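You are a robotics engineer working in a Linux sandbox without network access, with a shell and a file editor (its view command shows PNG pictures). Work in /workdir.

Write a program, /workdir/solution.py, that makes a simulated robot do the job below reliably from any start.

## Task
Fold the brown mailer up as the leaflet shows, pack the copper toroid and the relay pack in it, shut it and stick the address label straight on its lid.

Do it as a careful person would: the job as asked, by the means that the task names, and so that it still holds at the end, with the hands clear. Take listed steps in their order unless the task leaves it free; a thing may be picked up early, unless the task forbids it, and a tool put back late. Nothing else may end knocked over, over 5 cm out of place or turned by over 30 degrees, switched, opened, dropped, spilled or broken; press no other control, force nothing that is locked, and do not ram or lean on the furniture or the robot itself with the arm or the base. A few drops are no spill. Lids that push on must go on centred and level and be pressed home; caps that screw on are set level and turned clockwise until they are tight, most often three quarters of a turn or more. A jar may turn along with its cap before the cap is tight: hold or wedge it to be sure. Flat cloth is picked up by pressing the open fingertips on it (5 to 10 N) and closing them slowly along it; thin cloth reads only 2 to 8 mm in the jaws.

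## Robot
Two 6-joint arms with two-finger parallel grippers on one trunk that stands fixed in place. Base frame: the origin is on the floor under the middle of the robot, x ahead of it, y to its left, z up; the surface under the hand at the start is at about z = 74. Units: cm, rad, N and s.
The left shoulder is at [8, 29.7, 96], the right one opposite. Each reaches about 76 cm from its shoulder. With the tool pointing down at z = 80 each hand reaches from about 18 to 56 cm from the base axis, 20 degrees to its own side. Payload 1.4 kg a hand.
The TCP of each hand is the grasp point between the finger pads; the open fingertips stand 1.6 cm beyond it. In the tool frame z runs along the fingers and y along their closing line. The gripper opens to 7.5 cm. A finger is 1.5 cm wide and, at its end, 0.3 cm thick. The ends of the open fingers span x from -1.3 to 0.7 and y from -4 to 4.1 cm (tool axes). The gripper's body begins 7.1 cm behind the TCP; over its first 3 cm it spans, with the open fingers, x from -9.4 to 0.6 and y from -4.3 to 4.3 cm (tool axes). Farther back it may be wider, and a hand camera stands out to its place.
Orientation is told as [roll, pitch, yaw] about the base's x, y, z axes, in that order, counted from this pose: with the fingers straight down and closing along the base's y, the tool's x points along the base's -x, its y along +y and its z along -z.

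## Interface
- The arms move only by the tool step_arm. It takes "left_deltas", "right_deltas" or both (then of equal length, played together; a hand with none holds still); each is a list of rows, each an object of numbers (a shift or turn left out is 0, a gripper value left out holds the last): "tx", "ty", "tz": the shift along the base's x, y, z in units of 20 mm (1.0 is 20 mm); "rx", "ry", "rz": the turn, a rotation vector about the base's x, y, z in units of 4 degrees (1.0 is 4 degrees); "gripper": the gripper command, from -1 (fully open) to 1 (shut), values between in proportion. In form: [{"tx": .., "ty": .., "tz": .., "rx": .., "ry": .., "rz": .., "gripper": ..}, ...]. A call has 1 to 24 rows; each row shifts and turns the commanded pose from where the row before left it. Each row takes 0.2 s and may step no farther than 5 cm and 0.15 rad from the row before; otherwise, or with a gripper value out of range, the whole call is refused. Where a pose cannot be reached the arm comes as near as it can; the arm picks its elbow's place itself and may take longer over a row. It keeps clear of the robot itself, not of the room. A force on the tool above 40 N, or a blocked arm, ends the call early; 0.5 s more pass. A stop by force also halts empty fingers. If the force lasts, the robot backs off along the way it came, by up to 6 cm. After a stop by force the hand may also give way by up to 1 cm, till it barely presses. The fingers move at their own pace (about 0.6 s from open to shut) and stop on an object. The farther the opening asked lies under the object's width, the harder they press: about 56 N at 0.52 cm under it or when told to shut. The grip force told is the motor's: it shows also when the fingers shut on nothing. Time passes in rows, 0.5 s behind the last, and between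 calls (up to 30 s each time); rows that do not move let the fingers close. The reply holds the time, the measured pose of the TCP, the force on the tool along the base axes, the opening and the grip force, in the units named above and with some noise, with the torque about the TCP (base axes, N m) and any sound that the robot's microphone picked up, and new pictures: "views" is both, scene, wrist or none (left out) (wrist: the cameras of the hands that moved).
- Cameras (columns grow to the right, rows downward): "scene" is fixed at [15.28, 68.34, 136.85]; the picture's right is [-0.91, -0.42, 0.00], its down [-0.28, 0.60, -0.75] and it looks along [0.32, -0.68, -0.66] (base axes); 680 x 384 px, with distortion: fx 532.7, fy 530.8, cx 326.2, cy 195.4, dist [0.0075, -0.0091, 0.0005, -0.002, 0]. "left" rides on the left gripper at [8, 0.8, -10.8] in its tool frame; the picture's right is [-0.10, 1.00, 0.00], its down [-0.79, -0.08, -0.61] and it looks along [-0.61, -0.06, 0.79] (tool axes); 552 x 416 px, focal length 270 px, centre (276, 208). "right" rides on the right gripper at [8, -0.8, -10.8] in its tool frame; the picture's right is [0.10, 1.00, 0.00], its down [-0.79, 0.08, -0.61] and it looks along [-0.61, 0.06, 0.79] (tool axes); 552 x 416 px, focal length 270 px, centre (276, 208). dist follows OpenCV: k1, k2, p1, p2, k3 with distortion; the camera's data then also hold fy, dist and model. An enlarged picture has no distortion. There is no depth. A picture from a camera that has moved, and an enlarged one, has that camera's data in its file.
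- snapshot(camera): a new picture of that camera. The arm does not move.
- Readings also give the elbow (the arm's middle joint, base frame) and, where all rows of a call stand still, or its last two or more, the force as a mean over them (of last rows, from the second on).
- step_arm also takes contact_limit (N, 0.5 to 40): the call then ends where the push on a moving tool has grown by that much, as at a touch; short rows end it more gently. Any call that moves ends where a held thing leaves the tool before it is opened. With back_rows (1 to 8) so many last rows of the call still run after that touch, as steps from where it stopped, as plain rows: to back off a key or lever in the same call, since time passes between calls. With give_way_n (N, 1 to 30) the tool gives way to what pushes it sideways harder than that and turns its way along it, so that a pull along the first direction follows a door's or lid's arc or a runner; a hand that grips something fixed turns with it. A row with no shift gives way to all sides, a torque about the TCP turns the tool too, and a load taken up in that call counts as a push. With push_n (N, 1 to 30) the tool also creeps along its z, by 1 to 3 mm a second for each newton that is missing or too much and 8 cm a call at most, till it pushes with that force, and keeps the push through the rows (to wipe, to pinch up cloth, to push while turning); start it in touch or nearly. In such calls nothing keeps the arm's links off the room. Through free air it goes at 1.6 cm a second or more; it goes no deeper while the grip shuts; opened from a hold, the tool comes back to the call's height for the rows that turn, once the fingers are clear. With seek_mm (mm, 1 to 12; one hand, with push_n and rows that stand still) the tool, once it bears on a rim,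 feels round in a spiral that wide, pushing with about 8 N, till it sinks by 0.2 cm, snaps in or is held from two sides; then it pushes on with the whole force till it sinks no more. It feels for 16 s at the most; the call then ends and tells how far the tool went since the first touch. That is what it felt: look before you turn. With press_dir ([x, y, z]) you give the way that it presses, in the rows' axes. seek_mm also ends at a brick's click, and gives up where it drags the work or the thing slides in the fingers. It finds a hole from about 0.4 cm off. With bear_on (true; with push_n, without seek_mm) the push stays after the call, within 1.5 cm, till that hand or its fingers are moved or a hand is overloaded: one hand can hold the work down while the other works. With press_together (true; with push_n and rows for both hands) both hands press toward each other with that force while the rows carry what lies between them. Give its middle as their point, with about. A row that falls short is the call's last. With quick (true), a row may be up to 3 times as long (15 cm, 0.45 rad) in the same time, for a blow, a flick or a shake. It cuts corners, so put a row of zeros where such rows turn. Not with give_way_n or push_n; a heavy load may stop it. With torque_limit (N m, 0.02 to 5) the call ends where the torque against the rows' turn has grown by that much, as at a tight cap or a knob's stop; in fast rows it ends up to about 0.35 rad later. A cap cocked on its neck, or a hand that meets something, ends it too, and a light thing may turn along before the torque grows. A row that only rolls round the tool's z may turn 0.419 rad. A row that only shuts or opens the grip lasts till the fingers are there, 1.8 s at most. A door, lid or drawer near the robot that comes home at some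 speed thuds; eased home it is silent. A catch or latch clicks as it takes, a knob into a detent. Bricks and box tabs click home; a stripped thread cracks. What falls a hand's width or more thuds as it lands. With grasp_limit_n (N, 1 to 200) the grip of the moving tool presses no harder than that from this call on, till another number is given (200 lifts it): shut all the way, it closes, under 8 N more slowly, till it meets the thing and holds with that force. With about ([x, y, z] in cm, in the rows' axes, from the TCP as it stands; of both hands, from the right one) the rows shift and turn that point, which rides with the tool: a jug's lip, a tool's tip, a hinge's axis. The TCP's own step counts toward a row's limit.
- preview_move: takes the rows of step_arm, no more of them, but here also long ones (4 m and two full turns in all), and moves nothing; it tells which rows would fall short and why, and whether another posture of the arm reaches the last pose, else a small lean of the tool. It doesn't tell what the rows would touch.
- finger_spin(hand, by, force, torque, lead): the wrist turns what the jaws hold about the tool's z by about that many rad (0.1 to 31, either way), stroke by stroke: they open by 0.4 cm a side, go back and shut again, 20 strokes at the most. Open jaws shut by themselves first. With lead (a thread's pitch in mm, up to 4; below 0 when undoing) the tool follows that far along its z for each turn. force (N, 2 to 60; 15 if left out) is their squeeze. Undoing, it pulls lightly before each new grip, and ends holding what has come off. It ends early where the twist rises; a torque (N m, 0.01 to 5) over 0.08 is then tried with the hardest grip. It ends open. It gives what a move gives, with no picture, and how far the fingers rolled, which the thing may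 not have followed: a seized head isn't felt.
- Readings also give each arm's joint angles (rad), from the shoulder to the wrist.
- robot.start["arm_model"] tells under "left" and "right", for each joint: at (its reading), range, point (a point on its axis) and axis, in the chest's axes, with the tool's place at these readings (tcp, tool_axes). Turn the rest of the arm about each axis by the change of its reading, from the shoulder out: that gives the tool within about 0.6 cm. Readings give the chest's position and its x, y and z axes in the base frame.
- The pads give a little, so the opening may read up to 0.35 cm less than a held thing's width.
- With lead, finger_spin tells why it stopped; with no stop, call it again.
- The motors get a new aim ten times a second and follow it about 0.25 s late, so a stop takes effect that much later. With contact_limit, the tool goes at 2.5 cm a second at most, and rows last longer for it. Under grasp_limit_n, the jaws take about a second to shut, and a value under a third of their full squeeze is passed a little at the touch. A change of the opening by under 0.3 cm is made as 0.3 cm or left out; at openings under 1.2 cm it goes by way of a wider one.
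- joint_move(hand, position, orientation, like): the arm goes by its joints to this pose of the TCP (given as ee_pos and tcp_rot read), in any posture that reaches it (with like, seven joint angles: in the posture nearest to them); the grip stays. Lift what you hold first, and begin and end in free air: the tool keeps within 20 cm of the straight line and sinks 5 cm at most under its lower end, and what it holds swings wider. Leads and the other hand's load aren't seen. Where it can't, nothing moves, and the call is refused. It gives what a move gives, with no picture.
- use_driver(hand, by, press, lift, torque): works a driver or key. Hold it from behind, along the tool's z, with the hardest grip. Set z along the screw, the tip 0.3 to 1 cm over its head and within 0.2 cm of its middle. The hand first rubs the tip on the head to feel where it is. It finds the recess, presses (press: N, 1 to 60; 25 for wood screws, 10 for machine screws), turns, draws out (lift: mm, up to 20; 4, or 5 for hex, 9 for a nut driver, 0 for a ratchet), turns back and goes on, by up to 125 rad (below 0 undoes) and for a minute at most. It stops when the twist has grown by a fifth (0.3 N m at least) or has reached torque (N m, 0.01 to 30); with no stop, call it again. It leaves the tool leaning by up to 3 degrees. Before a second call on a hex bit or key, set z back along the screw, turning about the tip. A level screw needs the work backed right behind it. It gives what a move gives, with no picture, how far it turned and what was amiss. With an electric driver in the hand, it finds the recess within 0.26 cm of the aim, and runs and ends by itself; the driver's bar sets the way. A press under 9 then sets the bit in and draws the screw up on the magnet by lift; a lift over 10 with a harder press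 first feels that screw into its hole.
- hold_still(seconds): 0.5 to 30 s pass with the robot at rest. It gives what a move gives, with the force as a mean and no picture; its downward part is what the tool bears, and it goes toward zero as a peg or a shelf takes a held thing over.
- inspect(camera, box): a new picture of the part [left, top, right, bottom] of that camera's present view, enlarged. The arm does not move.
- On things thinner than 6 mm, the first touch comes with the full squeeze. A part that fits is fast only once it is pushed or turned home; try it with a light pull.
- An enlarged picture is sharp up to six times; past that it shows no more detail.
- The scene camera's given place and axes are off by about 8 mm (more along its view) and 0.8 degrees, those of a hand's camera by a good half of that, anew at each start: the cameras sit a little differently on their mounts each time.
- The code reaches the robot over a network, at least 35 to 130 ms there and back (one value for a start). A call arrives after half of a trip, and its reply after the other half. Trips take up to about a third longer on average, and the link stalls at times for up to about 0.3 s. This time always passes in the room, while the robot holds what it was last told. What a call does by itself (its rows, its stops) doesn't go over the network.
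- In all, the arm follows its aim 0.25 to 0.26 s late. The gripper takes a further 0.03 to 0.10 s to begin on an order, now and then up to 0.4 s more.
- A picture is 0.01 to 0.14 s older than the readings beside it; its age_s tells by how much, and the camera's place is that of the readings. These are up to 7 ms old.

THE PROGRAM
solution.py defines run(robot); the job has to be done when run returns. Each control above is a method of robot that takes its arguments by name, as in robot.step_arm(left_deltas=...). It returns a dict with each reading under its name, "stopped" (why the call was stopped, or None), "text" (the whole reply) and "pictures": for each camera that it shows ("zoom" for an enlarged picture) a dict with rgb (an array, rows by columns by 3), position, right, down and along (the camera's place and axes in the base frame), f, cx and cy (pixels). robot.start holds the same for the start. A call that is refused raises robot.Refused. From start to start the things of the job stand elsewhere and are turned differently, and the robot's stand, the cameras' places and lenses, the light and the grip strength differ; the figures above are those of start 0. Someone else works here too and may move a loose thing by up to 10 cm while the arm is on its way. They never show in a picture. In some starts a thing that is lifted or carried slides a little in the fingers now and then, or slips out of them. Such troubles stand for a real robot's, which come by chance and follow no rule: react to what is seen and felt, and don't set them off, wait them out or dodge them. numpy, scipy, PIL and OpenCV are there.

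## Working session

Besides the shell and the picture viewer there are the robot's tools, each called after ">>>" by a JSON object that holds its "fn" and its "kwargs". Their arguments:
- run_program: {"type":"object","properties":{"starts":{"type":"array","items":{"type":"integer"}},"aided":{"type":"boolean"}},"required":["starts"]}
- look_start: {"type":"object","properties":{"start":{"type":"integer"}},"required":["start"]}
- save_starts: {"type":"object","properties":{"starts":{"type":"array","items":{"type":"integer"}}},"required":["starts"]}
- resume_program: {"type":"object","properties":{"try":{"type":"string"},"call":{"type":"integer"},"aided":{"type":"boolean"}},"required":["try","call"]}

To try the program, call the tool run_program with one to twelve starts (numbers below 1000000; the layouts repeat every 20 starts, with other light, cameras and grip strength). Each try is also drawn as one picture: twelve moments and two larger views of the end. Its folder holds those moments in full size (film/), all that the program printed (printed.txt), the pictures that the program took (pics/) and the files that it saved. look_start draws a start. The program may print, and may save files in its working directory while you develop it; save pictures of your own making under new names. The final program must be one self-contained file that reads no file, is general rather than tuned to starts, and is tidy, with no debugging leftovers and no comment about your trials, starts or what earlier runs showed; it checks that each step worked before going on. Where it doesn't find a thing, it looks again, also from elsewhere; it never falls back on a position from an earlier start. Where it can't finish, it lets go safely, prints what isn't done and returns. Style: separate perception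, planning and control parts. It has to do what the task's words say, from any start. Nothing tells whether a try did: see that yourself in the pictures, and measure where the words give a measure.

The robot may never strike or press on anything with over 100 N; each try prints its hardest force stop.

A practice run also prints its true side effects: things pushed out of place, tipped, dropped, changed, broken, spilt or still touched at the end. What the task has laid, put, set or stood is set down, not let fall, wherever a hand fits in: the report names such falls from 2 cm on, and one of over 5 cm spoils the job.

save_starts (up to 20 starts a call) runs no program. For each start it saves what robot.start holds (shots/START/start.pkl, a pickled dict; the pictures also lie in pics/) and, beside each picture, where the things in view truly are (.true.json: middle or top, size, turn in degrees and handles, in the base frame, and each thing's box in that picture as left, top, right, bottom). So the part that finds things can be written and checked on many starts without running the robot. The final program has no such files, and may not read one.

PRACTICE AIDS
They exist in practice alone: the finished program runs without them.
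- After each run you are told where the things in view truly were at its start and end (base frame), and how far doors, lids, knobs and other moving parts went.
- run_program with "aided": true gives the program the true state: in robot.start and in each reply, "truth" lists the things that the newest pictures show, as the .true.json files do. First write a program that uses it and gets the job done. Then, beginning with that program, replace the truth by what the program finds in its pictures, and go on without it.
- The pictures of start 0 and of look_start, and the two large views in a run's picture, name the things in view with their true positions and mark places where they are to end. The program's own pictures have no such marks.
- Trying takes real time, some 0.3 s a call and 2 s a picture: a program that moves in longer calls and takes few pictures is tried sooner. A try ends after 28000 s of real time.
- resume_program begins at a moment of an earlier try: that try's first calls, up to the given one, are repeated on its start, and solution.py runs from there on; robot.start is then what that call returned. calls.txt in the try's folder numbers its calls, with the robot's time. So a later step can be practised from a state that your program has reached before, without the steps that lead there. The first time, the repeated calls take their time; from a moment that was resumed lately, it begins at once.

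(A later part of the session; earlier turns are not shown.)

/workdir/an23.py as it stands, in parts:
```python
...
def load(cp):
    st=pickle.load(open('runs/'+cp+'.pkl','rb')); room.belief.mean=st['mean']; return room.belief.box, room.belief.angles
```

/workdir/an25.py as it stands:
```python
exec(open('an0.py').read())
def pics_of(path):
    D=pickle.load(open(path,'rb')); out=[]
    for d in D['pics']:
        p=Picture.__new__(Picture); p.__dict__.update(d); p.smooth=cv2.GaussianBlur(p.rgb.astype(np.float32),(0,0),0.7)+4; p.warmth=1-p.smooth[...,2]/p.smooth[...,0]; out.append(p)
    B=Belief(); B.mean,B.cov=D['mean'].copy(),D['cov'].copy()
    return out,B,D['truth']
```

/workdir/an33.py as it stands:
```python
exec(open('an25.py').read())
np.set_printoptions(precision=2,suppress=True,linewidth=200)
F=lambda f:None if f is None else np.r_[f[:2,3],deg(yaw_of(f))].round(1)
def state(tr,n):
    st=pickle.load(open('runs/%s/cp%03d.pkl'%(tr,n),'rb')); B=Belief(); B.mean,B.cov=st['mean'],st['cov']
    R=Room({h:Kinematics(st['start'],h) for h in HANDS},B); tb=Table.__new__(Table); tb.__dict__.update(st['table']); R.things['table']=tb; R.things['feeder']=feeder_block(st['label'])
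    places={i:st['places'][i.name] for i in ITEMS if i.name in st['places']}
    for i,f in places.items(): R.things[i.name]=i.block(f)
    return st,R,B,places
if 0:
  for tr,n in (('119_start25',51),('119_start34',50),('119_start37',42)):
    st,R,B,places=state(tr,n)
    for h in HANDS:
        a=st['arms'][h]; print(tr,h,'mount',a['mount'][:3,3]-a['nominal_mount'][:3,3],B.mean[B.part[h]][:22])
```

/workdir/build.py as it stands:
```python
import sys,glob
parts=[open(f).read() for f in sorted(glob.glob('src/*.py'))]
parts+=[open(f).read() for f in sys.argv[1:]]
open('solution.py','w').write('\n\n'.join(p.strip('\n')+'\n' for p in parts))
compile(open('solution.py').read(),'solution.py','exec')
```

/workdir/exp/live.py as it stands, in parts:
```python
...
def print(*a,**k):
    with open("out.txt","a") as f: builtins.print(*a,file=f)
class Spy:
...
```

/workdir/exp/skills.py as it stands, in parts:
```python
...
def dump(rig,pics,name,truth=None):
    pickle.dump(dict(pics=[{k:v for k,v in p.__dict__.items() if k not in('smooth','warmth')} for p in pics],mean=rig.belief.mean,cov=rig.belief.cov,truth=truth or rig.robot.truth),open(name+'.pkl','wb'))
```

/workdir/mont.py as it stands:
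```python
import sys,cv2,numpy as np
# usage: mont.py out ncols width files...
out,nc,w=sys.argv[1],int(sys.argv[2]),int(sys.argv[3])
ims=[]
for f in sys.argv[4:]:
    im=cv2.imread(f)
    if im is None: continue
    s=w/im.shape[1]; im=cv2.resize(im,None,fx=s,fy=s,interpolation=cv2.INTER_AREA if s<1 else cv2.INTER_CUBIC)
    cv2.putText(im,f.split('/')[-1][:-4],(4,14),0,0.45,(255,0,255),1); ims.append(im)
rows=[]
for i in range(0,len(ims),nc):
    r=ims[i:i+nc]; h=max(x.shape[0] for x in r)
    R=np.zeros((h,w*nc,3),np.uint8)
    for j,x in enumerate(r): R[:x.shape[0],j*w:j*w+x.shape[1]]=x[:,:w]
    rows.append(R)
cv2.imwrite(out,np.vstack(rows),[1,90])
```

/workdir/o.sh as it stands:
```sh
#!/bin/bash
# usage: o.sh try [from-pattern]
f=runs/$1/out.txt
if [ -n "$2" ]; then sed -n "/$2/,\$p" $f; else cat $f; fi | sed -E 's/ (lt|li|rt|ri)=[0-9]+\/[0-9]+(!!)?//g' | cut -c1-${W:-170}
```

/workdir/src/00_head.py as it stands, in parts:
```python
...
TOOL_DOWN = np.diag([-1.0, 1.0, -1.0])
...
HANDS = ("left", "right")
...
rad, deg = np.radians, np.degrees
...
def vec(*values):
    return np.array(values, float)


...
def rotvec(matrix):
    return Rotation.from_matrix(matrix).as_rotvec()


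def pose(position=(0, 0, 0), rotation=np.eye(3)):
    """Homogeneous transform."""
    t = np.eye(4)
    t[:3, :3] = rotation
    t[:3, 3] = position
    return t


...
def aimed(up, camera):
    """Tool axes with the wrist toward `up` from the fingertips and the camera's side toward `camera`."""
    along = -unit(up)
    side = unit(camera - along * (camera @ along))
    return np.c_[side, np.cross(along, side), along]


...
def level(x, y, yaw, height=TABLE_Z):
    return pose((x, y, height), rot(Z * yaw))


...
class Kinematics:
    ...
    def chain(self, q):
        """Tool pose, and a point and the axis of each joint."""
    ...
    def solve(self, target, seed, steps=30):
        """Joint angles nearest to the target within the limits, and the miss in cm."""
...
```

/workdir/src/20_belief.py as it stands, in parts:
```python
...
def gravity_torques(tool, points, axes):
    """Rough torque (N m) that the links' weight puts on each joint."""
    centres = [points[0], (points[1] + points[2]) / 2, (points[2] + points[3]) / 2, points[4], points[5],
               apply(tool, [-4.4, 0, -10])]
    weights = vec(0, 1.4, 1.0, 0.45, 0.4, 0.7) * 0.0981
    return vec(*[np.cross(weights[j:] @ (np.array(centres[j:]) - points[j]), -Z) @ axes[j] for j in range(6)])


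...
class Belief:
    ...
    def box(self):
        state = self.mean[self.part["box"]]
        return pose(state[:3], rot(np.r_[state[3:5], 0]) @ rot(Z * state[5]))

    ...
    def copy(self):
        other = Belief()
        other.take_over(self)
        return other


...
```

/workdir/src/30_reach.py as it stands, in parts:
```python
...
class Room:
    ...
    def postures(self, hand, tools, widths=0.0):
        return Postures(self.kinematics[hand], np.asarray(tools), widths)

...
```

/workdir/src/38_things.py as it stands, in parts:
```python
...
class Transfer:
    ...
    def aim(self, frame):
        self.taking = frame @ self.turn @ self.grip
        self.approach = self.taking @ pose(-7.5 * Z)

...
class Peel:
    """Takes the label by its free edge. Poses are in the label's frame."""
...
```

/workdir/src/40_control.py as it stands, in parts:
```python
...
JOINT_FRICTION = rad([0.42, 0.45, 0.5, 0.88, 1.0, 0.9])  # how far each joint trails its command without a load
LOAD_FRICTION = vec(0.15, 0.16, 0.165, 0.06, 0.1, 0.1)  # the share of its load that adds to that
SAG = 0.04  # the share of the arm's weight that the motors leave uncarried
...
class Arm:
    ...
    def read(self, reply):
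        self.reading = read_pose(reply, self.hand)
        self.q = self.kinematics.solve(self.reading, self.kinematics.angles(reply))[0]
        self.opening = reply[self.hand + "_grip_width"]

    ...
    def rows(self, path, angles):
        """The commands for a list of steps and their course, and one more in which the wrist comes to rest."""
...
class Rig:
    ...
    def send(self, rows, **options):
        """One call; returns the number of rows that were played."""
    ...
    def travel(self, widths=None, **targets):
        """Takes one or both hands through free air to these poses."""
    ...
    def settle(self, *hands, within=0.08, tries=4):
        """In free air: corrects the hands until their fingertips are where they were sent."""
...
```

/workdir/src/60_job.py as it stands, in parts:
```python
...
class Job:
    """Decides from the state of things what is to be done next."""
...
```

```bash
cd /workdir; d=runs/124_start34; ls $d | grep -E "^[sk](69|70|71)"; ./o.sh 124_start34 "lifted" | head -4; awk '$1>=693 && $1<=720' $d/log.txt | cut -d' ' -f1-3,13- | cut -c1-150;  python3 mont.py v/a.jpg 2 760 $d/s69[3-4]_label_right.jpg $d/s710_look_left.jpg $d/s71*_label_left.jpg $d/s71*_trouble.jpg; sed -n '/^def fit_label/,/^class Table/p' src/21_survey.py
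```

```text
k690_label.pkl
k694_label.pkl
k710_look.pkl
k716_label.pkl
s690_label_right.jpg
s694_label_right.jpg
s710_look_left.jpg
s716_label_left.jpg
s717_trouble.jpg
     lifted[708] r tip [27.  12.6 11.4] w 0.02 f [6.9, 3.0, -3.2]  
  look[710] box [ 38.2   0.5 -90.4] err [-0.6  0.1  0.6] lid=91/95 tuck=88/80!!
  label left None [39.0, -0.6, 80.2] -93.0 4
label: the fingers did not get the label
693 1226.4 r2 -23.39, 86.06] w2.60 f[6.2, 4.5, -3.9]
695 1228.2 r5 -25.1, 83.55] w2.60 f[-5.8, -2.5, 3.4]
696 1229.2 r2 -25.48, 83.37] w2.60 f[5.1, 3.2, -5.3]
697 1230.1 r2 -25.83, 83.31] w2.60 f[5.3, 4.1, -4.5]
698 1231.1 r2 -25.83, 83.32] w2.60 f[3.1, 1.7, -3.9]
699 1232.1 r2 -25.68, 83.93] w2.60 f[5.9, 4.6, -4.1]
700 1234.1 r7 -27.34, 82.56] w2.60 f[-6.8, -1.9, 3.6]
701 1235.0 r2 -27.6, 82.38] w2.60 f[5.1, 3.3, -3.2]
702 1236.0 r2 -27.89, 82.02] w2.60 f[5.4, 4.4, -4.2]
703 1237.0 r2 -27.51, 82.33] w2.60 f[4.7, 1.2, -5.4]
704 1238.8 r6 -27.47, 82.64] w0.02 f[4.7, -1.0, -1.2]
705 1241.3 r10 -28.61, 82.67] w0.02 f[5.2, 3.6, -1.0]
706 1243.9 r10 -25.07, 82.64] w0.02 f[-6.6, -5.7, 2.3]
707 1246.5 r10 -29.18, 82.44] w0.02 f[2.7, 2.6, -0.1]
708 1248.3 r6 -25.63, 85.86] w0.02 f[6.9, 3.0, -3.2]
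709 1254.0 l24r24 0.47, 86.18] w0.02 f[-0.7, -10.3, 1.6]
711 1255.7 r5 0.78, 81.66] w0.02 f[-0.6, 0.2, 3.1]
712 1256.7 r2 0.65, 81.75] w0.02 f[-0.6, 8.1, -2.7]
713 1257.7 r2 0.25, 81.59] w0.02 f[-0.4, 8.1, -3.5]
714 1258.7 r2 0.41, 82.05] w0.02 f[0.0, 6.7, -4.2]
715 1259.7 r2 -0.22, 80.78] w0.02 f[-0.9, -3.9, 1.9]
718 1261.9 r7 2.28, 82.99] w2.53 f[0.7, -10.2, 3.3]
719 1269.5 l24r24 -10.12, 96.52] w0.02 f[2.0, 4.0, 2.7]
720 1271.7 l8r8 -11.48, 98.84] w0.02 f[0.8, 3.6, 4.6]
def fit_label(picture, frame, ranging=False, visible=None):
    """Shifts and turns the label's pose within its plane, and if ranging along the line of sight, until its edges lie on
    steps from white to a darker ground; returns the pose and the share of its outline that does."""
    sight = frame[:3, 3] - picture.pose[:3, 3]
    image = np.log(white_paper(picture, np.linalg.norm(sight)))
    image[own_gripper(picture) if visible is None else ~visible] = np.nan
    sides = [(sign * out * LABEL_HALF + share * along * LABEL_HALF, sign * out) for out, along in ((X, Y), (Y, X))
             for sign in (-1, 1) for share in np.linspace(-0.9, 0.9, int(5 * LABEL_HALF @ along))]
    points, outward = map(np.array, zip(*sides))
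    moved = lambda state: pose(sight * state[3]) @ frame @ level(*state[:3], 0)

    def steps(state, apart):
        inner, outer = sample(image, picture.project(apply(moved(state), [points - apart * outward, points + apart * outward])), np.nan)
        return np.clip(np.nan_to_num(inner - outer), -0.5, 0.5)

    def score(state, apart):
        return sum(steps(state, apart * share).mean() for share in (0.35, 0.7, 1))

    state = np.zeros(4)
    for apart in (1.6, 0.8, 0.4, 0.2, 0.1, 0.05):
        ranges = (0, -1, 1) if ranging and apart < 0.5 else (0,)
        moves = [np.array(move) * [1, 1, 0.25, 0.2] * apart / 3 for move in itertools.product(*[(0, -1, 1)] * 3, ranges)]
        for _ in range(8):
            move = max(moves, key=lambda move: score(state + move, apart))
            state = state + move
            if not move.any():
                break
    return moved(state), np.mean(steps(state, 0.25) > 0.2)


class Table:
```

View /workdir/v/a.jpg

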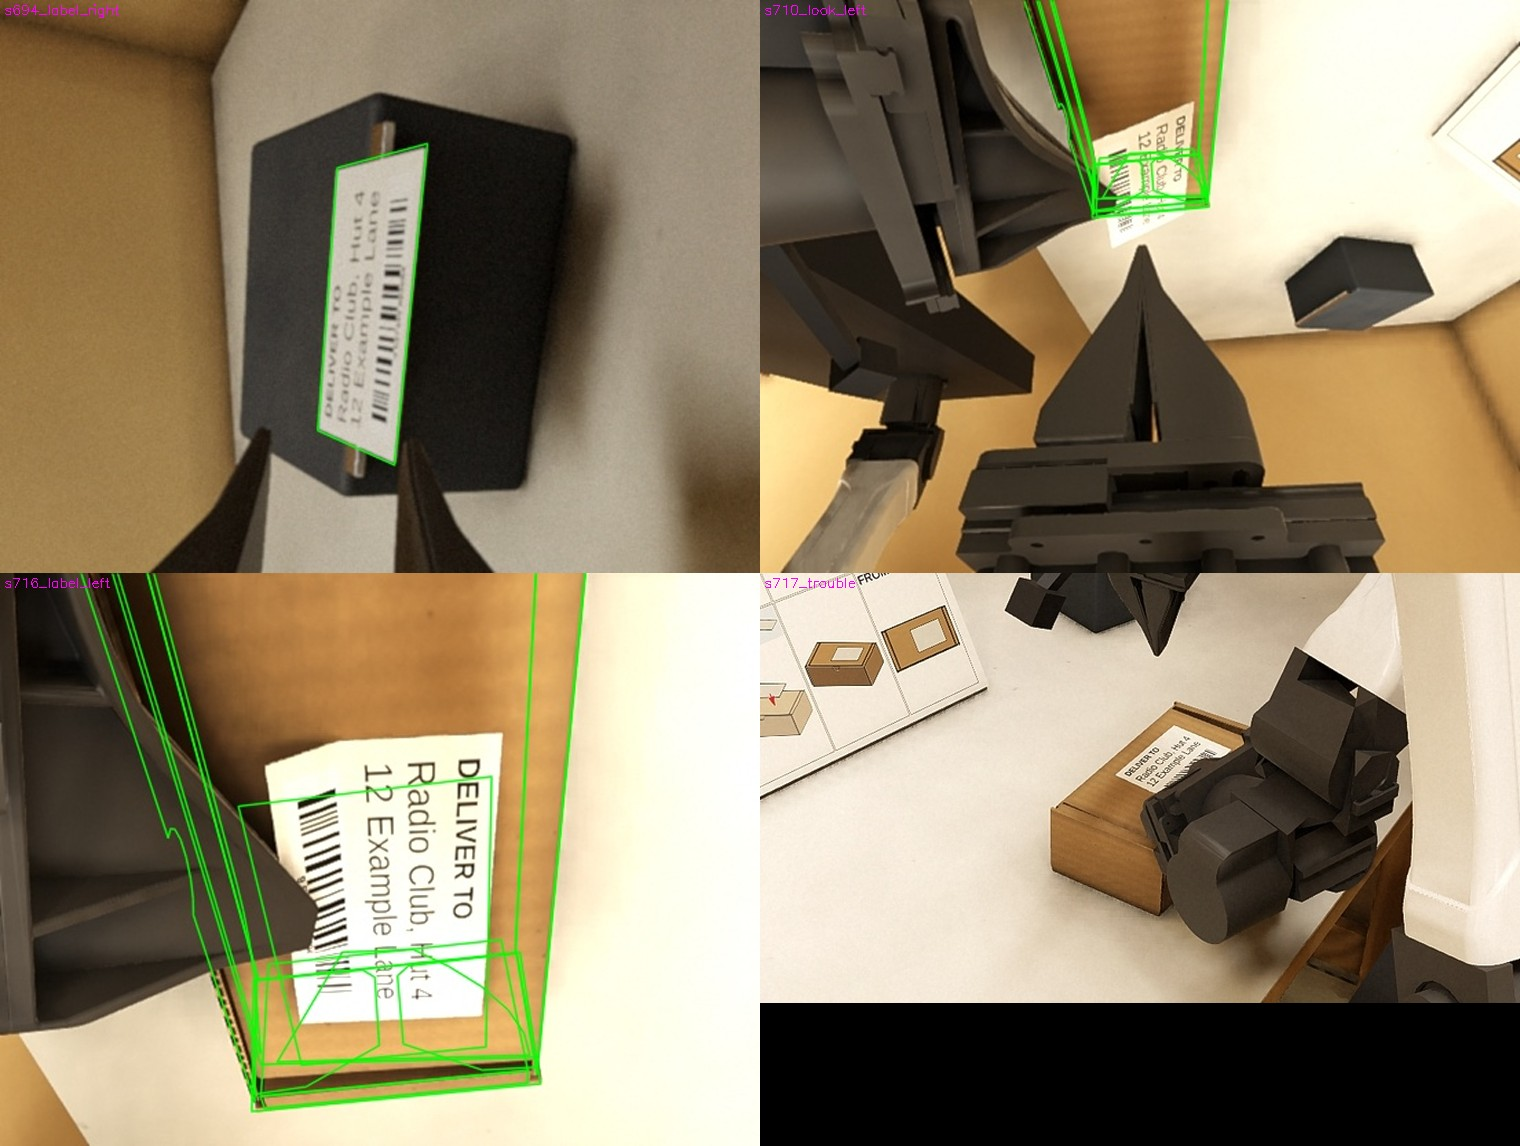

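```bash
cd /workdir && cat > exp/f1.py <<'E'
def run(robot):
    spy=Spy(robot); job=Job(spy); rig=job.rig; D=[]
    def raw(arm,q,n=2):
        target=arm.kinematics.chain(q)[0]; rows=[]
        for i in range(n):
            t=target; shift=(t[:3,3]-arm.command[:3,3])/2; turn=deg(rotvec(t[:3,:3]@arm.command[:3,:3].T))/4; arm.command=t
            rows.append(dict(zip(("tx","ty","tz","rx","ry","rz"),map(float,np.r_[shift,turn]))))
        return rows
    lab=level(57.3,-29,rad(-109),87); box=level(38,0,rad(-91),86)
    P=Peel("right",1,0,25); P2=Peel("right",-1,22,35)
    R=[lab@P.grip,box@P.grip,box@P2.grip,pose((36,-8,90),TOOL_DOWN)]
    L=[pose((36,35,84),aimed(Z-.25*X,-X)),pose((48,25,84),aimed(Z-.14*X,-X)),pose((30,32,86),aimed(Z+.5*Y,Y)),pose((36,28,88),aimed(Z+1.2*Y-.3*X,-X))]
    try:
      for k,(r,l) in enumerate(zip(R,L)):
        tg={h:t for h,t in (('right',r),('left',l)) if rig.room.postures(h,t).margin>rad(5)}
        print(k,list(tg)); rig.travel(dict.fromkeys(HANDS,0),**tg)
        arms=[rig.arms[h] for h in tg]
        def rec(tag):
            for a in arms:
                K=a.kinematics; w=-100*gravity_torques(*K.chain(a.aim))/K.STIFFNESS
                D.append(dict(k=k,hand=a.hand,tag=tag,q=a.q.copy(),aim=a.aim.copy(),cmd=K.solve(a.command,a.q)[0],drive=a.drive.copy(),trim=a.trim.copy(),w=w,miss=a.miss,jr=np.array(rig.reply[a.hand+'_joint angles'])))
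        rec('arrive')
        for i in range(5): rig.settle(*tg,within=0.01,tries=1); rec('settle')
        F={a.hand:JOINT_FRICTION+LOAD_FRICTION*np.abs(D[-len(arms)+i]['w']) for i,a in enumerate(arms)}
        S={a.hand:SAG*D[-len(arms)+i]['w'] for i,a in enumerate(arms)}
        for tag,cs in (('stair',[.6,1.2,1.8,.9,0,-.2,-.4,-.6,-.8,-1,-1.2,-1.4,-1.6,-.8,0,.2,.4,.6,.8,1,1.2,1.4]),('jump',[-.9,.9,-.9,.9,-.6,.6,0])):
            for c in cs:
                rig.send({a.hand:raw(a,a.aim+S[a.hand]+c*F[a.hand]*vec(1,1,-1,1,1,1)) for a in arms}); rec(tag)
    finally: pickle.dump(D,open('D.pkl','wb'))
E
python3 build.py exp/live.py exp/f1.py
```

```text
(no output)
```

>>> {"fn": "run_program", "kwargs": {"starts": [34,37]}}

```text
start 34: the program ran to its end; ended at 149 s after 140 calls; force stops 0; side effects: none; picture: runs/125_start34/film.png
truly, at the start (base frame, cm): brown mailer middle [38.2, 2.4, 74.1], turned -85.0 degrees; copper toroid middle [48.5, 26.3, 74.8], turned 20.0 degrees; brown mailer inside top [38.6, 2.4, 74.3], turned -85.0 degrees; relay pack middle [32.5, 27.2, 74.8], turned -124.0 degrees; address label middle [57.9, -29.0, 81.6], turned -109.0 degrees; brown mailer left inner wall middle [36.7, 20.2, 74.1], turned to -0.0 degrees (shut 90.0, open 0.0); brown mailer left wall top middle [36.9, 17.1, 74.1], turned to -0.0 degrees (shut 90.0, open 0.0); brown mailer left outer wall middle [37.2, 14.0, 74.1], turned to -0.0 degrees (shut 90.0, open 0.0); brown mailer left front ear middle [30.2, 12.2, 74.1], turned to -0.0 degrees (shut 90.0, open 0.0); brown mailer left back ear middle [44.5, 13.4, 74.1], turned to 0.0 degrees (shut 90.0, open 0.0); brown mailer right front ear middle [32.0, -8.6, 74.1], turned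 to -0.0 degrees (shut 90.0, open 0.0); brown mailer right wall top middle [39.6, -12.3, 74.1], turned to -0.0 degrees (shut 90.0, open 0.0); brown mailer right outer wall middle [39.3, -9.2, 74.1], turned to -0.0 degrees (shut 90.0, open 0.0); brown mailer right inner wall middle [39.8, -15.4, 74.1], turned to -0.0 degrees (shut 90.0, open 0.0); brown mailer front wall middle [31.0, 1.7, 74.1], turned to 0.0 degrees (shut 90.0, open 0.0); brown mailer left lid wing middle [51.8, 13.3, 74.1], turned to 0.0 degrees (shut 90.0, open 0.0)
truly, at the end (base frame, cm): brown mailer middle [38.2, 2.4, 74.1], turned -85.0 degrees; copper toroid middle [48.5, 26.3, 74.8], turned 20.0 degrees; brown mailer inside top [38.6, 2.4, 74.3], turned -85.0 degrees; relay pack middle [32.5, 27.2, 74.8], turned -124.0 degrees; address label middle [57.9, -29.0, 81.6], turned -109.0 degrees; brown mailer right outer wall middle [39.3, -9.2, 74.1], turned to -0.0 degrees (shut 90.0, open 0.0); brown mailer left inner wall middle [36.7, 20.2, 74.1], turned to -0.0 degrees (shut 90.0, open 0.0); brown mailer right front ear middle [32.0, -8.6, 74.1], turned to -0.0 degrees (shut 90.0, open 0.0); brown mailer right wall top middle [39.6, -12.3, 74.1], turned to -0.0 degrees (shut 90.0, open 0.0); brown mailer right inner wall middle [39.8, -15.4, 74.1], turned to -0.0 degrees (shut 90.0, open 0.0); brown mailer left wall top middle [36.9, 17.1, 74.1], turned to -0.0 degrees (shut 90.0, open 0.0); brown mailer right back ear middle [46.3, -7.4, 74.1], turned to 0.0 degrees (shut 90.0, open 0.0); brown mailer front wall middle [31.0, 1.7, 74.1], turned to 0.0 degrees (shut 90.0, open 0.0); brown mailer left outer wall middle [37.2, 14.0, 74.1], turned to -0.0 degrees (shut 90.0, open 0.0);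 brown mailer back wall middle [45.6, 3.0, 74.1], turned to -0.0 degrees (shut 90.0, open 0.0); brown mailer left back ear middle [44.5, 13.4, 74.1], turned to 0.0 degrees (shut 90.0, open 0.0)
truly, parts that move: brown mailer left inner wall turns from 90 (shut) to 0 (open) degrees: -0 at the start, -0 to -0 on the way, -0 at the end; brown mailer left wall top turns from 90 (shut) to 0 (open) degrees: -0 at the start, -0 to -0 on the way, -0 at the end; brown mailer left outer wall turns from 90 (shut) to 0 (open) degrees: -0 at the start, -0 to -0 on the way, -0 at the end; brown mailer left front ear turns from 90 (shut) to 0 (open) degrees: -0 at the start, -0 to -0 on the way, -0 at the end; brown mailer left back ear turns from 90 (shut) to 0 (open) degrees: 0 at the start, 0 to 0 on the way, 0 at the end; brown mailer right front ear turns from 90 (shut) to 0 (open) degrees: -0 at the start, -0 to -0 on the way, -0 at the end; brown mailer right wall top turns from 90 (shut) to 0 (open) degrees: -0 at the start, -0 to -0 on the way, -0 at the end; brown mailer right outer wall turns from 90 (shut) to 0 (open) degrees: -0 at the start, -0 to -0 on the way, -0 at the end

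start 37: the program ran to its end; ended at 153 s after 140 calls; force stops 0; side effects: none; picture: runs/125_start37/film.png
truly, at the start (base frame, cm): brown mailer middle [32.1, 3.1, 74.1], turned -99.0 degrees; copper toroid middle [60.8, 12.6, 74.8], turned -39.0 degrees; brown mailer inside top [32.5, 3.0, 74.3], turned -99.0 degrees; relay pack middle [38.3, 34.7, 74.8], turned -48.0 degrees; address label middle [38.1, -37.2, 81.6], turned -107.0 degrees; brown mailer right wall top middle [29.9, -11.6, 74.1], turned to -0.0 degrees (shut 90.0, open 0.0); brown mailer left wall top middle [34.3, 17.7, 74.1], turned to -0.0 degrees (shut 90.0, open 0.0); brown mailer right outer wall middle [30.3, -8.5, 74.1], turned to -0.0 degrees (shut 90.0, open 0.0); brown mailer right inner wall middle [29.4, -14.6, 74.1], turned to -0.0 degrees (shut 90.0, open 0.0); brown mailer left inner wall middle [34.8, 20.7, 74.1], turned to -0.0 degrees (shut 90.0, open 0.0); brown mailer left outer wall middle [33.8, 14.6, 74.1], turned to -0.0 degrees (shut 90.0, open 0.0); brown mailer right back ear middle [37.6, -8.4, 74.1], turned to 0.0 degrees (shut 90.0, open 0.0); brown mailer left back ear middle [40.8, 12.3, 74.1], turned to 0.0 degrees (shut 90.0, open 0.0); brown mailer right front ear middle [23.4, -6.2, 74.1], turned to -0.0 degrees (shut 90.0, open 0.0); brown mailer left front ear middle [26.6, 14.5, 74.1], turned to -0.0 degrees (shut 90.0, open 0.0); brown mailer right lid wing middle [45.0, -8.7, 74.1], turned to 0.0 degrees (shut 90.0, open 0.0)
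truly, at the end (base frame, cm): brown mailer middle [32.1, 3.1, 74.1], turned -99.0 degrees; copper toroid middle [60.8, 12.6, 74.8], turned -39.0 degrees; brown mailer inside top [32.5, 3.0, 74.3], turned -99.0 degrees; relay pack middle [38.3, 34.7, 74.8], turned -48.0 degrees; brown mailer right back ear middle [37.6, -8.4, 74.1], turned to 0.0 degrees (shut 90.0, open 0.0); brown mailer left inner wall middle [34.8, 20.7, 74.1], turned to -0.0 degrees (shut 90.0, open 0.0); brown mailer right outer wall middle [30.3, -8.5, 74.1], turned to -0.0 degrees (shut 90.0, open 0.0); brown mailer right wall top middle [29.9, -11.6, 74.1], turned to -0.0 degrees (shut 90.0, open 0.0); brown mailer left wall top middle [34.3, 17.7, 74.1], turned to -0.0 degrees (shut 90.0, open 0.0); brown mailer right lid wing middle [45.0, -8.7, 74.1], turned to 0.0 degrees (shut 90.0, open 0.0); brown mailer right inner wall middle [29.4, -14.6, 74.1], turned to -0.0 degrees (shut 90.0, open 0.0); brown mailer back wall middle [39.4, 1.9, 74.1], turned to -0.0 degrees (shut 90.0, open 0.0); brown mailer left outer wall middle [33.8, 14.6, 74.1], turned to -0.0 degrees (shut 90.0, open 0.0); brown mailer right front ear middle [23.4, -6.2, 74.1], turned to -0.0 degrees (shut 90.0, open 0.0); brown mailer lid middle [46.5, 0.9, 74.1], turned to -0.0 degrees (shut 90.0, open 0.0); brown mailer left back ear middle [40.8, 12.3, 74.1], turned to 0.0 degrees (shut 90.0, open 0.0)
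truly, parts that move: brown mailer right wall top turns from 90 (shut) to 0 (open) degrees: -0 at the start, -0 to -0 on the way, -0 at the end; brown mailer left wall top turns from 90 (shut) to 0 (open) degrees: -0 at the start, -0 to -0 on the way, -0 at the end; brown mailer right outer wall turns from 90 (shut) to 0 (open) degrees: -0 at the start, -0 to -0 on the way, -0 at the end; brown mailer right inner wall turns from 90 (shut) to 0 (open) degrees: -0 at the start, -0 to -0 on the way, -0 at the end; brown mailer left inner wall turns from 90 (shut) to 0 (open) degrees: -0 at the start, -0 to -0 on the way, -0 at the end; brown mailer left outer wall turns from 90 (shut) to 0 (open) degrees: -0 at the start, -0 to -0 on the way, -0 at the end; brown mailer right back ear turns from 90 (shut) to 0 (open) degrees: 0 at the start, 0 to 0 on the way, 0 at the end; brown mailer left back ear turns from 90 (shut) to 0 (open) degrees: 0 at the start, 0 to 0 on the way, 0 at the end
```

```bash
cd /workdir && cat runs/125_start34/out.txt && cat > an38.py <<'E'
exec(open('an33.py').read())
for s in (34,37):
  D=pickle.load(open('runs/125_start%d/D.pkl'%s,'rb'))
  for k in range(4):
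    for h in HANDS:
        E=[d for d in D if d['k']==k and d['hand']==h]
        if not E: continue
        w=E[0]['w']; Fm=JOINT_FRICTION+LOAD_FRICTION*np.abs(w); sg=vec(1,1,-1,1,1,1)
        st=[d for d in E if d['tag']=='stair']; lag=np.array([(d['cmd']-d['q'])*sg for d in st])
        lo,hi=lag[10:13].mean(0),lag[20:22].mean(0)
        print(s,k,h[0],'w',deg(w).round(1),'F/Fm',((hi-lo)/2/Fm).round(2),'mid',deg((hi+lo)/2*sg-SAG*w).round(1),'miss',np.array([d['miss'] for d in E[:6]]).round(2))
E
python3 an38.py
```

```text
0 ['right', 'left']
1 ['right', 'left']
2 ['left']
3 ['right', 'left']
34 0 l w [-0.  -4.8 -3.5 -3.3 -0.1 -0. ] F/Fm [1.01 1.07 1.01 0.69 0.9  0.86] mid [-0.1  0.   0.   0.1 -0.1 -0.2] miss [0.28 0.08 0.18 0.27 0.28 0.28]
34 0 r w [-0.  -6.4 -3.2 -8.6  0.9 -0. ] F/Fm [0.86 0.86 0.86 0.93 0.74 0.89] mid [-0.1  0.   0.2  0.   0.1 -0.2] miss [0.39 0.23 0.15 0.17 0.2  0.28]
34 1 l w [-0.  -7.7 -3.8 -2.3  0.1 -0. ] F/Fm [0.89 1.08 1.02 0.75 0.81 0.77] mid [-0.1 -0.   0.2 -0.3 -0.1 -0.1] miss [0.07 0.32 0.26 0.34 0.38 0.2 ]
34 1 r w [-0.  -6.4 -3.1 -5.8  2.3 -0. ] F/Fm [0.95 1.02 0.9  0.89 1.04 0.91] mid [ 0.  -0.   0.1  0.2  0.3  0.2] miss [0.52 0.23 0.08 0.14 0.12 0.19]
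34 2 l w [-0.  -3.5 -3.2  0.1 -1.5 -0. ] F/Fm [0.83 0.8  0.79 0.68 0.8  0.63] mid [-0.   0.  -0.2  0.2 -0.  -0.1] miss [0.17 0.18 0.15 0.11 0.17 0.25]
34 3 l w [-0.  -5.5 -3.   0.1 -2.6 -0. ] F/Fm [1.01 0.89 0.83 0.66 1.02 0.77] mid [-0.1 -0.1 -0.1  0.3 -0.1 -0. ] miss [0.16 0.05 0.05 0.04 0.04 0.04]
34 3 r w [-0.  -6.9 -3.7 -1.  -0.   0. ] F/Fm [0.91 0.97 0.93 0.99 0.85 0.92] mid [ 0.  -0.1  0.2 -0.  -0.  -0. ] miss [0.44 0.22 0.27 0.23 0.26 0.16]
37 0 l w [-0.  -4.8 -3.5 -3.3 -0.1  0. ] F/Fm [0.86 1.1  1.   0.73 0.83 0.9 ] mid [ 0.   0.1 -0.1 -0.  -0.1 -0.1] miss [0.18 0.08 0.11 0.15 0.28 0.23]
37 0 r w [-0.  -6.4 -3.2 -8.6  0.9 -0. ] F/Fm [0.95 0.98 0.97 0.66 0.85 0.84] mid [-0.1  0.1 -0.1  0.4  0.  -0.1] miss [0.31 0.06 0.25 0.18 0.23 0.13]
37 1 l w [-0.  -7.7 -3.8 -2.3  0.1  0. ] F/Fm [0.72 0.98 0.73 0.64 0.76 0.89] mid [-0.1 -0.1  0.3 -0.3 -0.1 -0. ] miss [0.21 0.15 0.25 0.17 0.2  0.32]
37 1 r w [-0.  -6.4 -3.1 -5.8  2.3 -0. ] F/Fm [0.9  1.1  1.16 0.82 1.03 1.16] mid [-0.1  0.1 -0.1  0.1  0.1 -0. ] miss [0.36 0.19 0.06 0.2  0.14 0.19]
37 2 l w [-0.  -3.5 -3.2  0.1 -1.5  0. ] F/Fm [1.   1.12 0.89 0.53 0.95 1.02] mid [ 0.   0.   0.1 -0.2 -0.1  0.1] miss [0.21 0.09 0.08 0.05 0.16 0.22]
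37 3 l w [-0.  -5.5 -3.   0.1 -2.6  0. ] F/Fm [0.65 0.99 0.82 0.58 0.96 0.82] mid [-0.  -0.   0.1  0.  -0.1 -0.1] miss [0.17 0.16 0.06 0.16 0.09 0.15]
37 3 r w [-0.  -6.9 -3.7 -1.   0.  -0. ] F/Fm [0.94 0.9  0.73 0.52 0.75 0.91] mid [-0.  -0.1  0.  -0.  -0.  -0. ] miss [0.32 0.32 0.21 0.34 0.43 0.29]
```

```bash
cd /workdir && cat > an38.py <<'E'
exec(open('an33.py').read())
import matplotlib; matplotlib.use('Agg'); import matplotlib.pyplot as plt
E
python3 an38.py 2>&1 | tail -1; cat > an38.py <<'E'
exec(open('an33.py').read())
np.set_printoptions(precision=2,suppress=True,linewidth=250,floatmode='fixed')
for s,k,h in ((34,0,'right'),(37,3,'right')):
    D=pickle.load(open('runs/125_start%d/D.pkl'%s,'rb')); E=[d for d in D if d['k']==k and d['hand']==h]
    for d in E: print(d['tag'][:3],'cmd',deg(d['cmd']-d['aim']),'q',deg(d['q']-d['aim']),'lag',deg(d['cmd']-d['q'])) if (s==34 or d['tag']!='stair') else 0
E
python3 an38.py
```

```text
ModuleNotFoundError: No module named 'matplotlib'
arr cmd [-0.39  1.10  0.82 -1.62  1.04 -0.83] q [-0.14 -0.07  0.03 -0.86  0.16 -0.34] lag [-0.24  1.17  0.79 -0.76  0.88 -0.49]
set cmd [ 0.39  1.16  0.82  0.94 -0.97 -0.83] q [ 0.20  0.00  0.34 -0.30 -0.18 -0.31] lag [ 0.19  1.16  0.48  1.24 -0.79 -0.51]
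set cmd [-0.39  1.14 -1.06  1.20  1.03 -0.84] q [-0.15  0.17 -0.31  0.26  0.04 -0.35] lag [-0.24  0.97 -0.75  0.94  0.99 -0.48]
set cmd [ 0.39 -1.61  0.82 -1.62  1.04 -0.83] q [ 0.17  0.04  0.14 -0.56  0.02 -0.25] lag [ 0.22 -1.64  0.68 -1.06  1.02 -0.58]
set cmd [-0.39 -1.61 -1.08  0.94  1.04 -0.83] q [-0.18 -0.01  0.06 -0.45 -0.03 -0.29] lag [-0.21 -1.59 -1.14  1.39  1.07 -0.54]
set cmd [ 0.39 -1.61 -1.08  1.34  1.04 -0.83] q [ 0.08 -0.01 -0.27 -0.00 -0.10 -0.36] lag [ 0.31 -1.60 -0.81  1.34  1.14 -0.47]
sta cmd [ 0.25  0.62 -0.74  0.48  0.69  0.53] q [ 0.13  0.08 -0.33  0.15  0.03  0.07] lag [ 0.12  0.54 -0.41  0.33  0.66  0.47]
sta cmd [ 0.50  1.51 -1.37  1.33  1.35  1.08] q [ 0.14  0.31 -0.50  0.42 -0.05  0.25] lag [ 0.36  1.20 -0.87  0.91  1.40  0.83]
sta cmd [ 0.76  2.39 -1.99  2.16  2.00  1.62] q [ 0.18  0.98 -1.40  1.61  0.39  0.64] lag [ 0.58  1.41 -0.59  0.55  1.61  0.98]
sta cmd [ 0.38  1.06 -1.06  0.92  1.02  0.81] q [ 0.11  0.93 -1.43  1.68  0.39  0.63] lag [ 0.26  0.13  0.37 -0.76  0.63  0.18]
sta cmd [ 0.00 -0.27 -0.12 -0.33  0.05  0.00] q [-0.07  0.85 -1.12  1.15  0.36  0.55] lag [ 0.07 -1.12  1.00 -1.48 -0.31 -0.54]
sta cmd [-0.08 -0.55  0.08 -0.62 -0.18 -0.18] q [-0.08  0.83 -1.11  1.16  0.34  0.54] lag [-0.00 -1.38  1.19 -1.78 -0.53 -0.72]
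sta cmd [-0.17 -0.84  0.28 -0.90 -0.40 -0.36] q [-0.12  0.73 -1.06  1.27  0.11  0.53] lag [-0.05 -1.57  1.35 -2.17 -0.51 -0.89]
sta cmd [-0.25 -1.14  0.49 -1.18 -0.62 -0.54] q [-0.10  0.44 -0.59  0.46  0.14  0.25] lag [-0.16 -1.57  1.08 -1.64 -0.75 -0.79]
sta cmd [-0.34 -1.43  0.70 -1.46 -0.84 -0.72] q [-0.08  0.44 -0.60  0.47  0.15  0.26] lag [-0.26 -1.87  1.30 -1.92 -0.98 -0.98]
sta cmd [-0.42 -1.72  0.91 -1.74 -1.06 -0.90] q [-0.09  0.11 -0.17 -0.28  0.12  0.01] lag [-0.33 -1.83  1.08 -1.46 -1.18 -0.91]
sta cmd [-0.50 -2.02  1.11 -2.01 -1.27 -1.08] q [-0.17 -0.71  0.35 -0.50 -0.74 -0.01] lag [-0.34 -1.30  0.77 -1.51 -0.54 -1.07]
sta cmd [-0.59 -2.31  1.32 -2.29 -1.49 -1.26] q [-0.16 -0.75  0.40 -0.69 -0.80 -0.15] lag [-0.42 -1.57  0.92 -1.61 -0.69 -1.11]
sta cmd [-0.67 -2.60  1.53 -2.57 -1.71 -1.44] q [-0.18 -0.95  0.45 -0.78 -0.93 -0.61] lag [-0.49 -1.66  1.08 -1.79 -0.78 -0.83]
sta cmd [-0.34 -1.43  0.70 -1.46 -0.83 -0.72] q [-0.17 -0.90  0.60 -1.27 -0.94 -0.55] lag [-0.16 -0.54  0.10 -0.18  0.11 -0.17]
sta cmd [ 0.00 -0.26 -0.11 -0.37  0.04 -0.01] q [ 0.01 -0.79  0.62 -1.37 -0.88 -0.51] lag [-0.01  0.53 -0.73  1.00  0.92  0.50]
sta cmd [ 0.09  0.03 -0.31 -0.10  0.26  0.16] q [ 0.11 -0.72  0.52 -1.27 -0.65 -0.49] lag [-0.02  0.75 -0.83  1.17  0.91  0.65]
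sta cmd [ 0.17  0.33 -0.54  0.21  0.47  0.36] q [ 0.07 -0.78  0.63 -0.98 -0.70 -0.48] lag [ 0.10  1.11 -1.17  1.20  1.17  0.84]
sta cmd [ 0.25  0.62 -0.72  0.45  0.69  0.52] q [ 0.14 -0.58  0.25 -0.27 -0.39 -0.01] lag [ 0.11  1.20 -0.97  0.73  1.08  0.53]
sta cmd [ 0.34  0.92 -0.96  0.77  0.91  0.72] q [ 0.12 -0.31  0.15 -0.38 -0.43  0.01] lag [ 0.22  1.23 -1.10  1.16  1.34  0.70]
sta cmd [ 0.42  1.20 -1.14  1.02  1.13  0.88] q [ 0.21  0.03 -0.33  0.24  0.13  0.58] lag [ 0.21  1.17 -0.81  0.78  1.00  0.30]
sta cmd [ 0.51  1.50 -1.35  1.29  1.35  1.06] q [ 0.21  0.52 -0.46  0.45  0.31  0.60] lag [ 0.30  0.98 -0.88  0.84  1.03  0.47]
sta cmd [ 0.59  1.79 -1.55  1.56  1.57  1.24] q [ 0.28  0.75 -0.73  0.49  0.70  0.52] lag [ 0.32  1.04 -0.82  1.07  0.87  0.72]
jum cmd [-0.38 -1.58  0.80 -1.60 -0.95 -0.81] q [-0.12 -0.07  0.23 -0.47 -0.16 -0.15] lag [-0.26 -1.51  0.57 -1.12 -0.79 -0.66]
jum cmd [ 0.38  1.06 -1.04  0.88  1.02  0.80] q [ 0.20  0.11 -0.43  0.43  0.01  0.26] lag [ 0.18  0.95 -0.61  0.45  1.01  0.54]
jum cmd [-0.38 -1.58  0.80 -1.60 -0.95 -0.81] q [-0.14 -0.03 -0.29  0.17 -0.11 -0.03] lag [-0.24 -1.55  1.09 -1.77 -0.84 -0.78]
jum cmd [ 0.38  1.06 -1.04  0.88  1.02  0.79] q [ 0.16  0.11 -0.33  0.31 -0.05  0.28] lag [ 0.22  0.95 -0.71  0.57  1.07  0.52]
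jum cmd [-0.25 -1.14  0.49 -1.18 -0.62 -0.54] q [-0.16 -0.01 -0.37  0.33 -0.23  0.17] lag [-0.09 -1.13  0.86 -1.51 -0.39 -0.71]
jum cmd [ 0.25  0.62 -0.74  0.48  0.69  0.53] q [ 0.10  0.08 -0.36  0.29 -0.08  0.21] lag [ 0.15  0.55 -0.38  0.19  0.77  0.32]
jum cmd [ 0.00 -0.26 -0.13 -0.33  0.04  0.01] q [-0.07  0.01 -0.38  0.35 -0.13  0.18] lag [ 0.07 -0.27  0.25 -0.69  0.17 -0.17]
arr cmd [-0.39 -1.71 -1.17  0.82 -0.92  0.83] q [-0.05 -0.02 -0.32  0.91 -0.38  0.48] lag [-0.34 -1.69 -0.85 -0.09 -0.54  0.35]
set cmd [-0.38 -1.70  0.87 -0.89  0.93 -0.81] q [-0.04 -0.07 -0.51  0.19  0.24 -0.02] lag [-0.34 -1.62  1.37 -1.08  0.69 -0.79]
set cmd [-0.39  1.15  1.33 -1.08 -0.92 -0.83] q [-0.00  0.05  0.42 -0.46 -0.21 -0.21] lag [-0.39  1.10  0.91 -0.62 -0.71 -0.61]
set cmd [-0.39  1.14 -1.14  0.80  0.92 -0.83] q [-0.02  0.03  0.35  0.17  0.33 -0.24] lag [-0.37  1.11 -1.48  0.63  0.59 -0.59]
set cmd [-0.39  1.14 -1.46 -0.93 -0.91 -0.83] q [-0.07  0.05 -0.61 -0.19 -0.01 -0.29] lag [-0.32  1.09 -0.85 -0.74 -0.91 -0.55]
set cmd [ 0.39  1.15  0.87  0.82 -0.92 -0.83] q [ 0.29  0.10  0.10  0.19 -0.12 -0.22] lag [ 0.10  1.05  0.77  0.64 -0.80 -0.61]
jum cmd [-0.38 -1.67  0.85 -0.89 -0.90 -0.81] q [-0.15  0.43 -0.20 -0.13 -0.07  0.15] lag [-0.22 -2.10  1.05 -0.75 -0.83 -0.96]
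jum cmd [ 0.38  1.11 -1.13  0.79  0.90  0.81] q [ 0.13  0.54 -0.19 -0.06  0.14  0.26] lag [ 0.25  0.56 -0.94  0.85  0.76  0.55]
jum cmd [-0.38 -1.67  0.85 -0.89 -0.90 -0.81] q [-0.21  0.34 -0.04 -0.29 -0.29 -0.02] lag [-0.17 -2.02  0.89 -0.60 -0.61 -0.79]
jum cmd [ 0.38  1.10 -1.11  0.78  0.90  0.81] q [0.15 0.26 0.22 0.08 0.32 0.05] lag [ 0.23  0.85 -1.33  0.70  0.58  0.76]
jum cmd [-0.25 -1.22  0.53 -0.60 -0.59 -0.54] q [-0.02  0.21  0.11  0.02  0.11 -0.00] lag [-0.23 -1.43  0.42 -0.62 -0.70 -0.54]
jum cmd [ 0.25  0.65 -0.80  0.51  0.60  0.54] q [0.16 0.26 0.15 0.02 0.34 0.17] lag [ 0.09  0.39 -0.95  0.49  0.26  0.37]
jum cmd [ 0.00 -0.28 -0.14 -0.04  0.00 -0.00] q [ 0.02  0.21  0.17 -0.03  0.11  0.03] lag [-0.02 -0.49 -0.31 -0.01 -0.11 -0.03]
```

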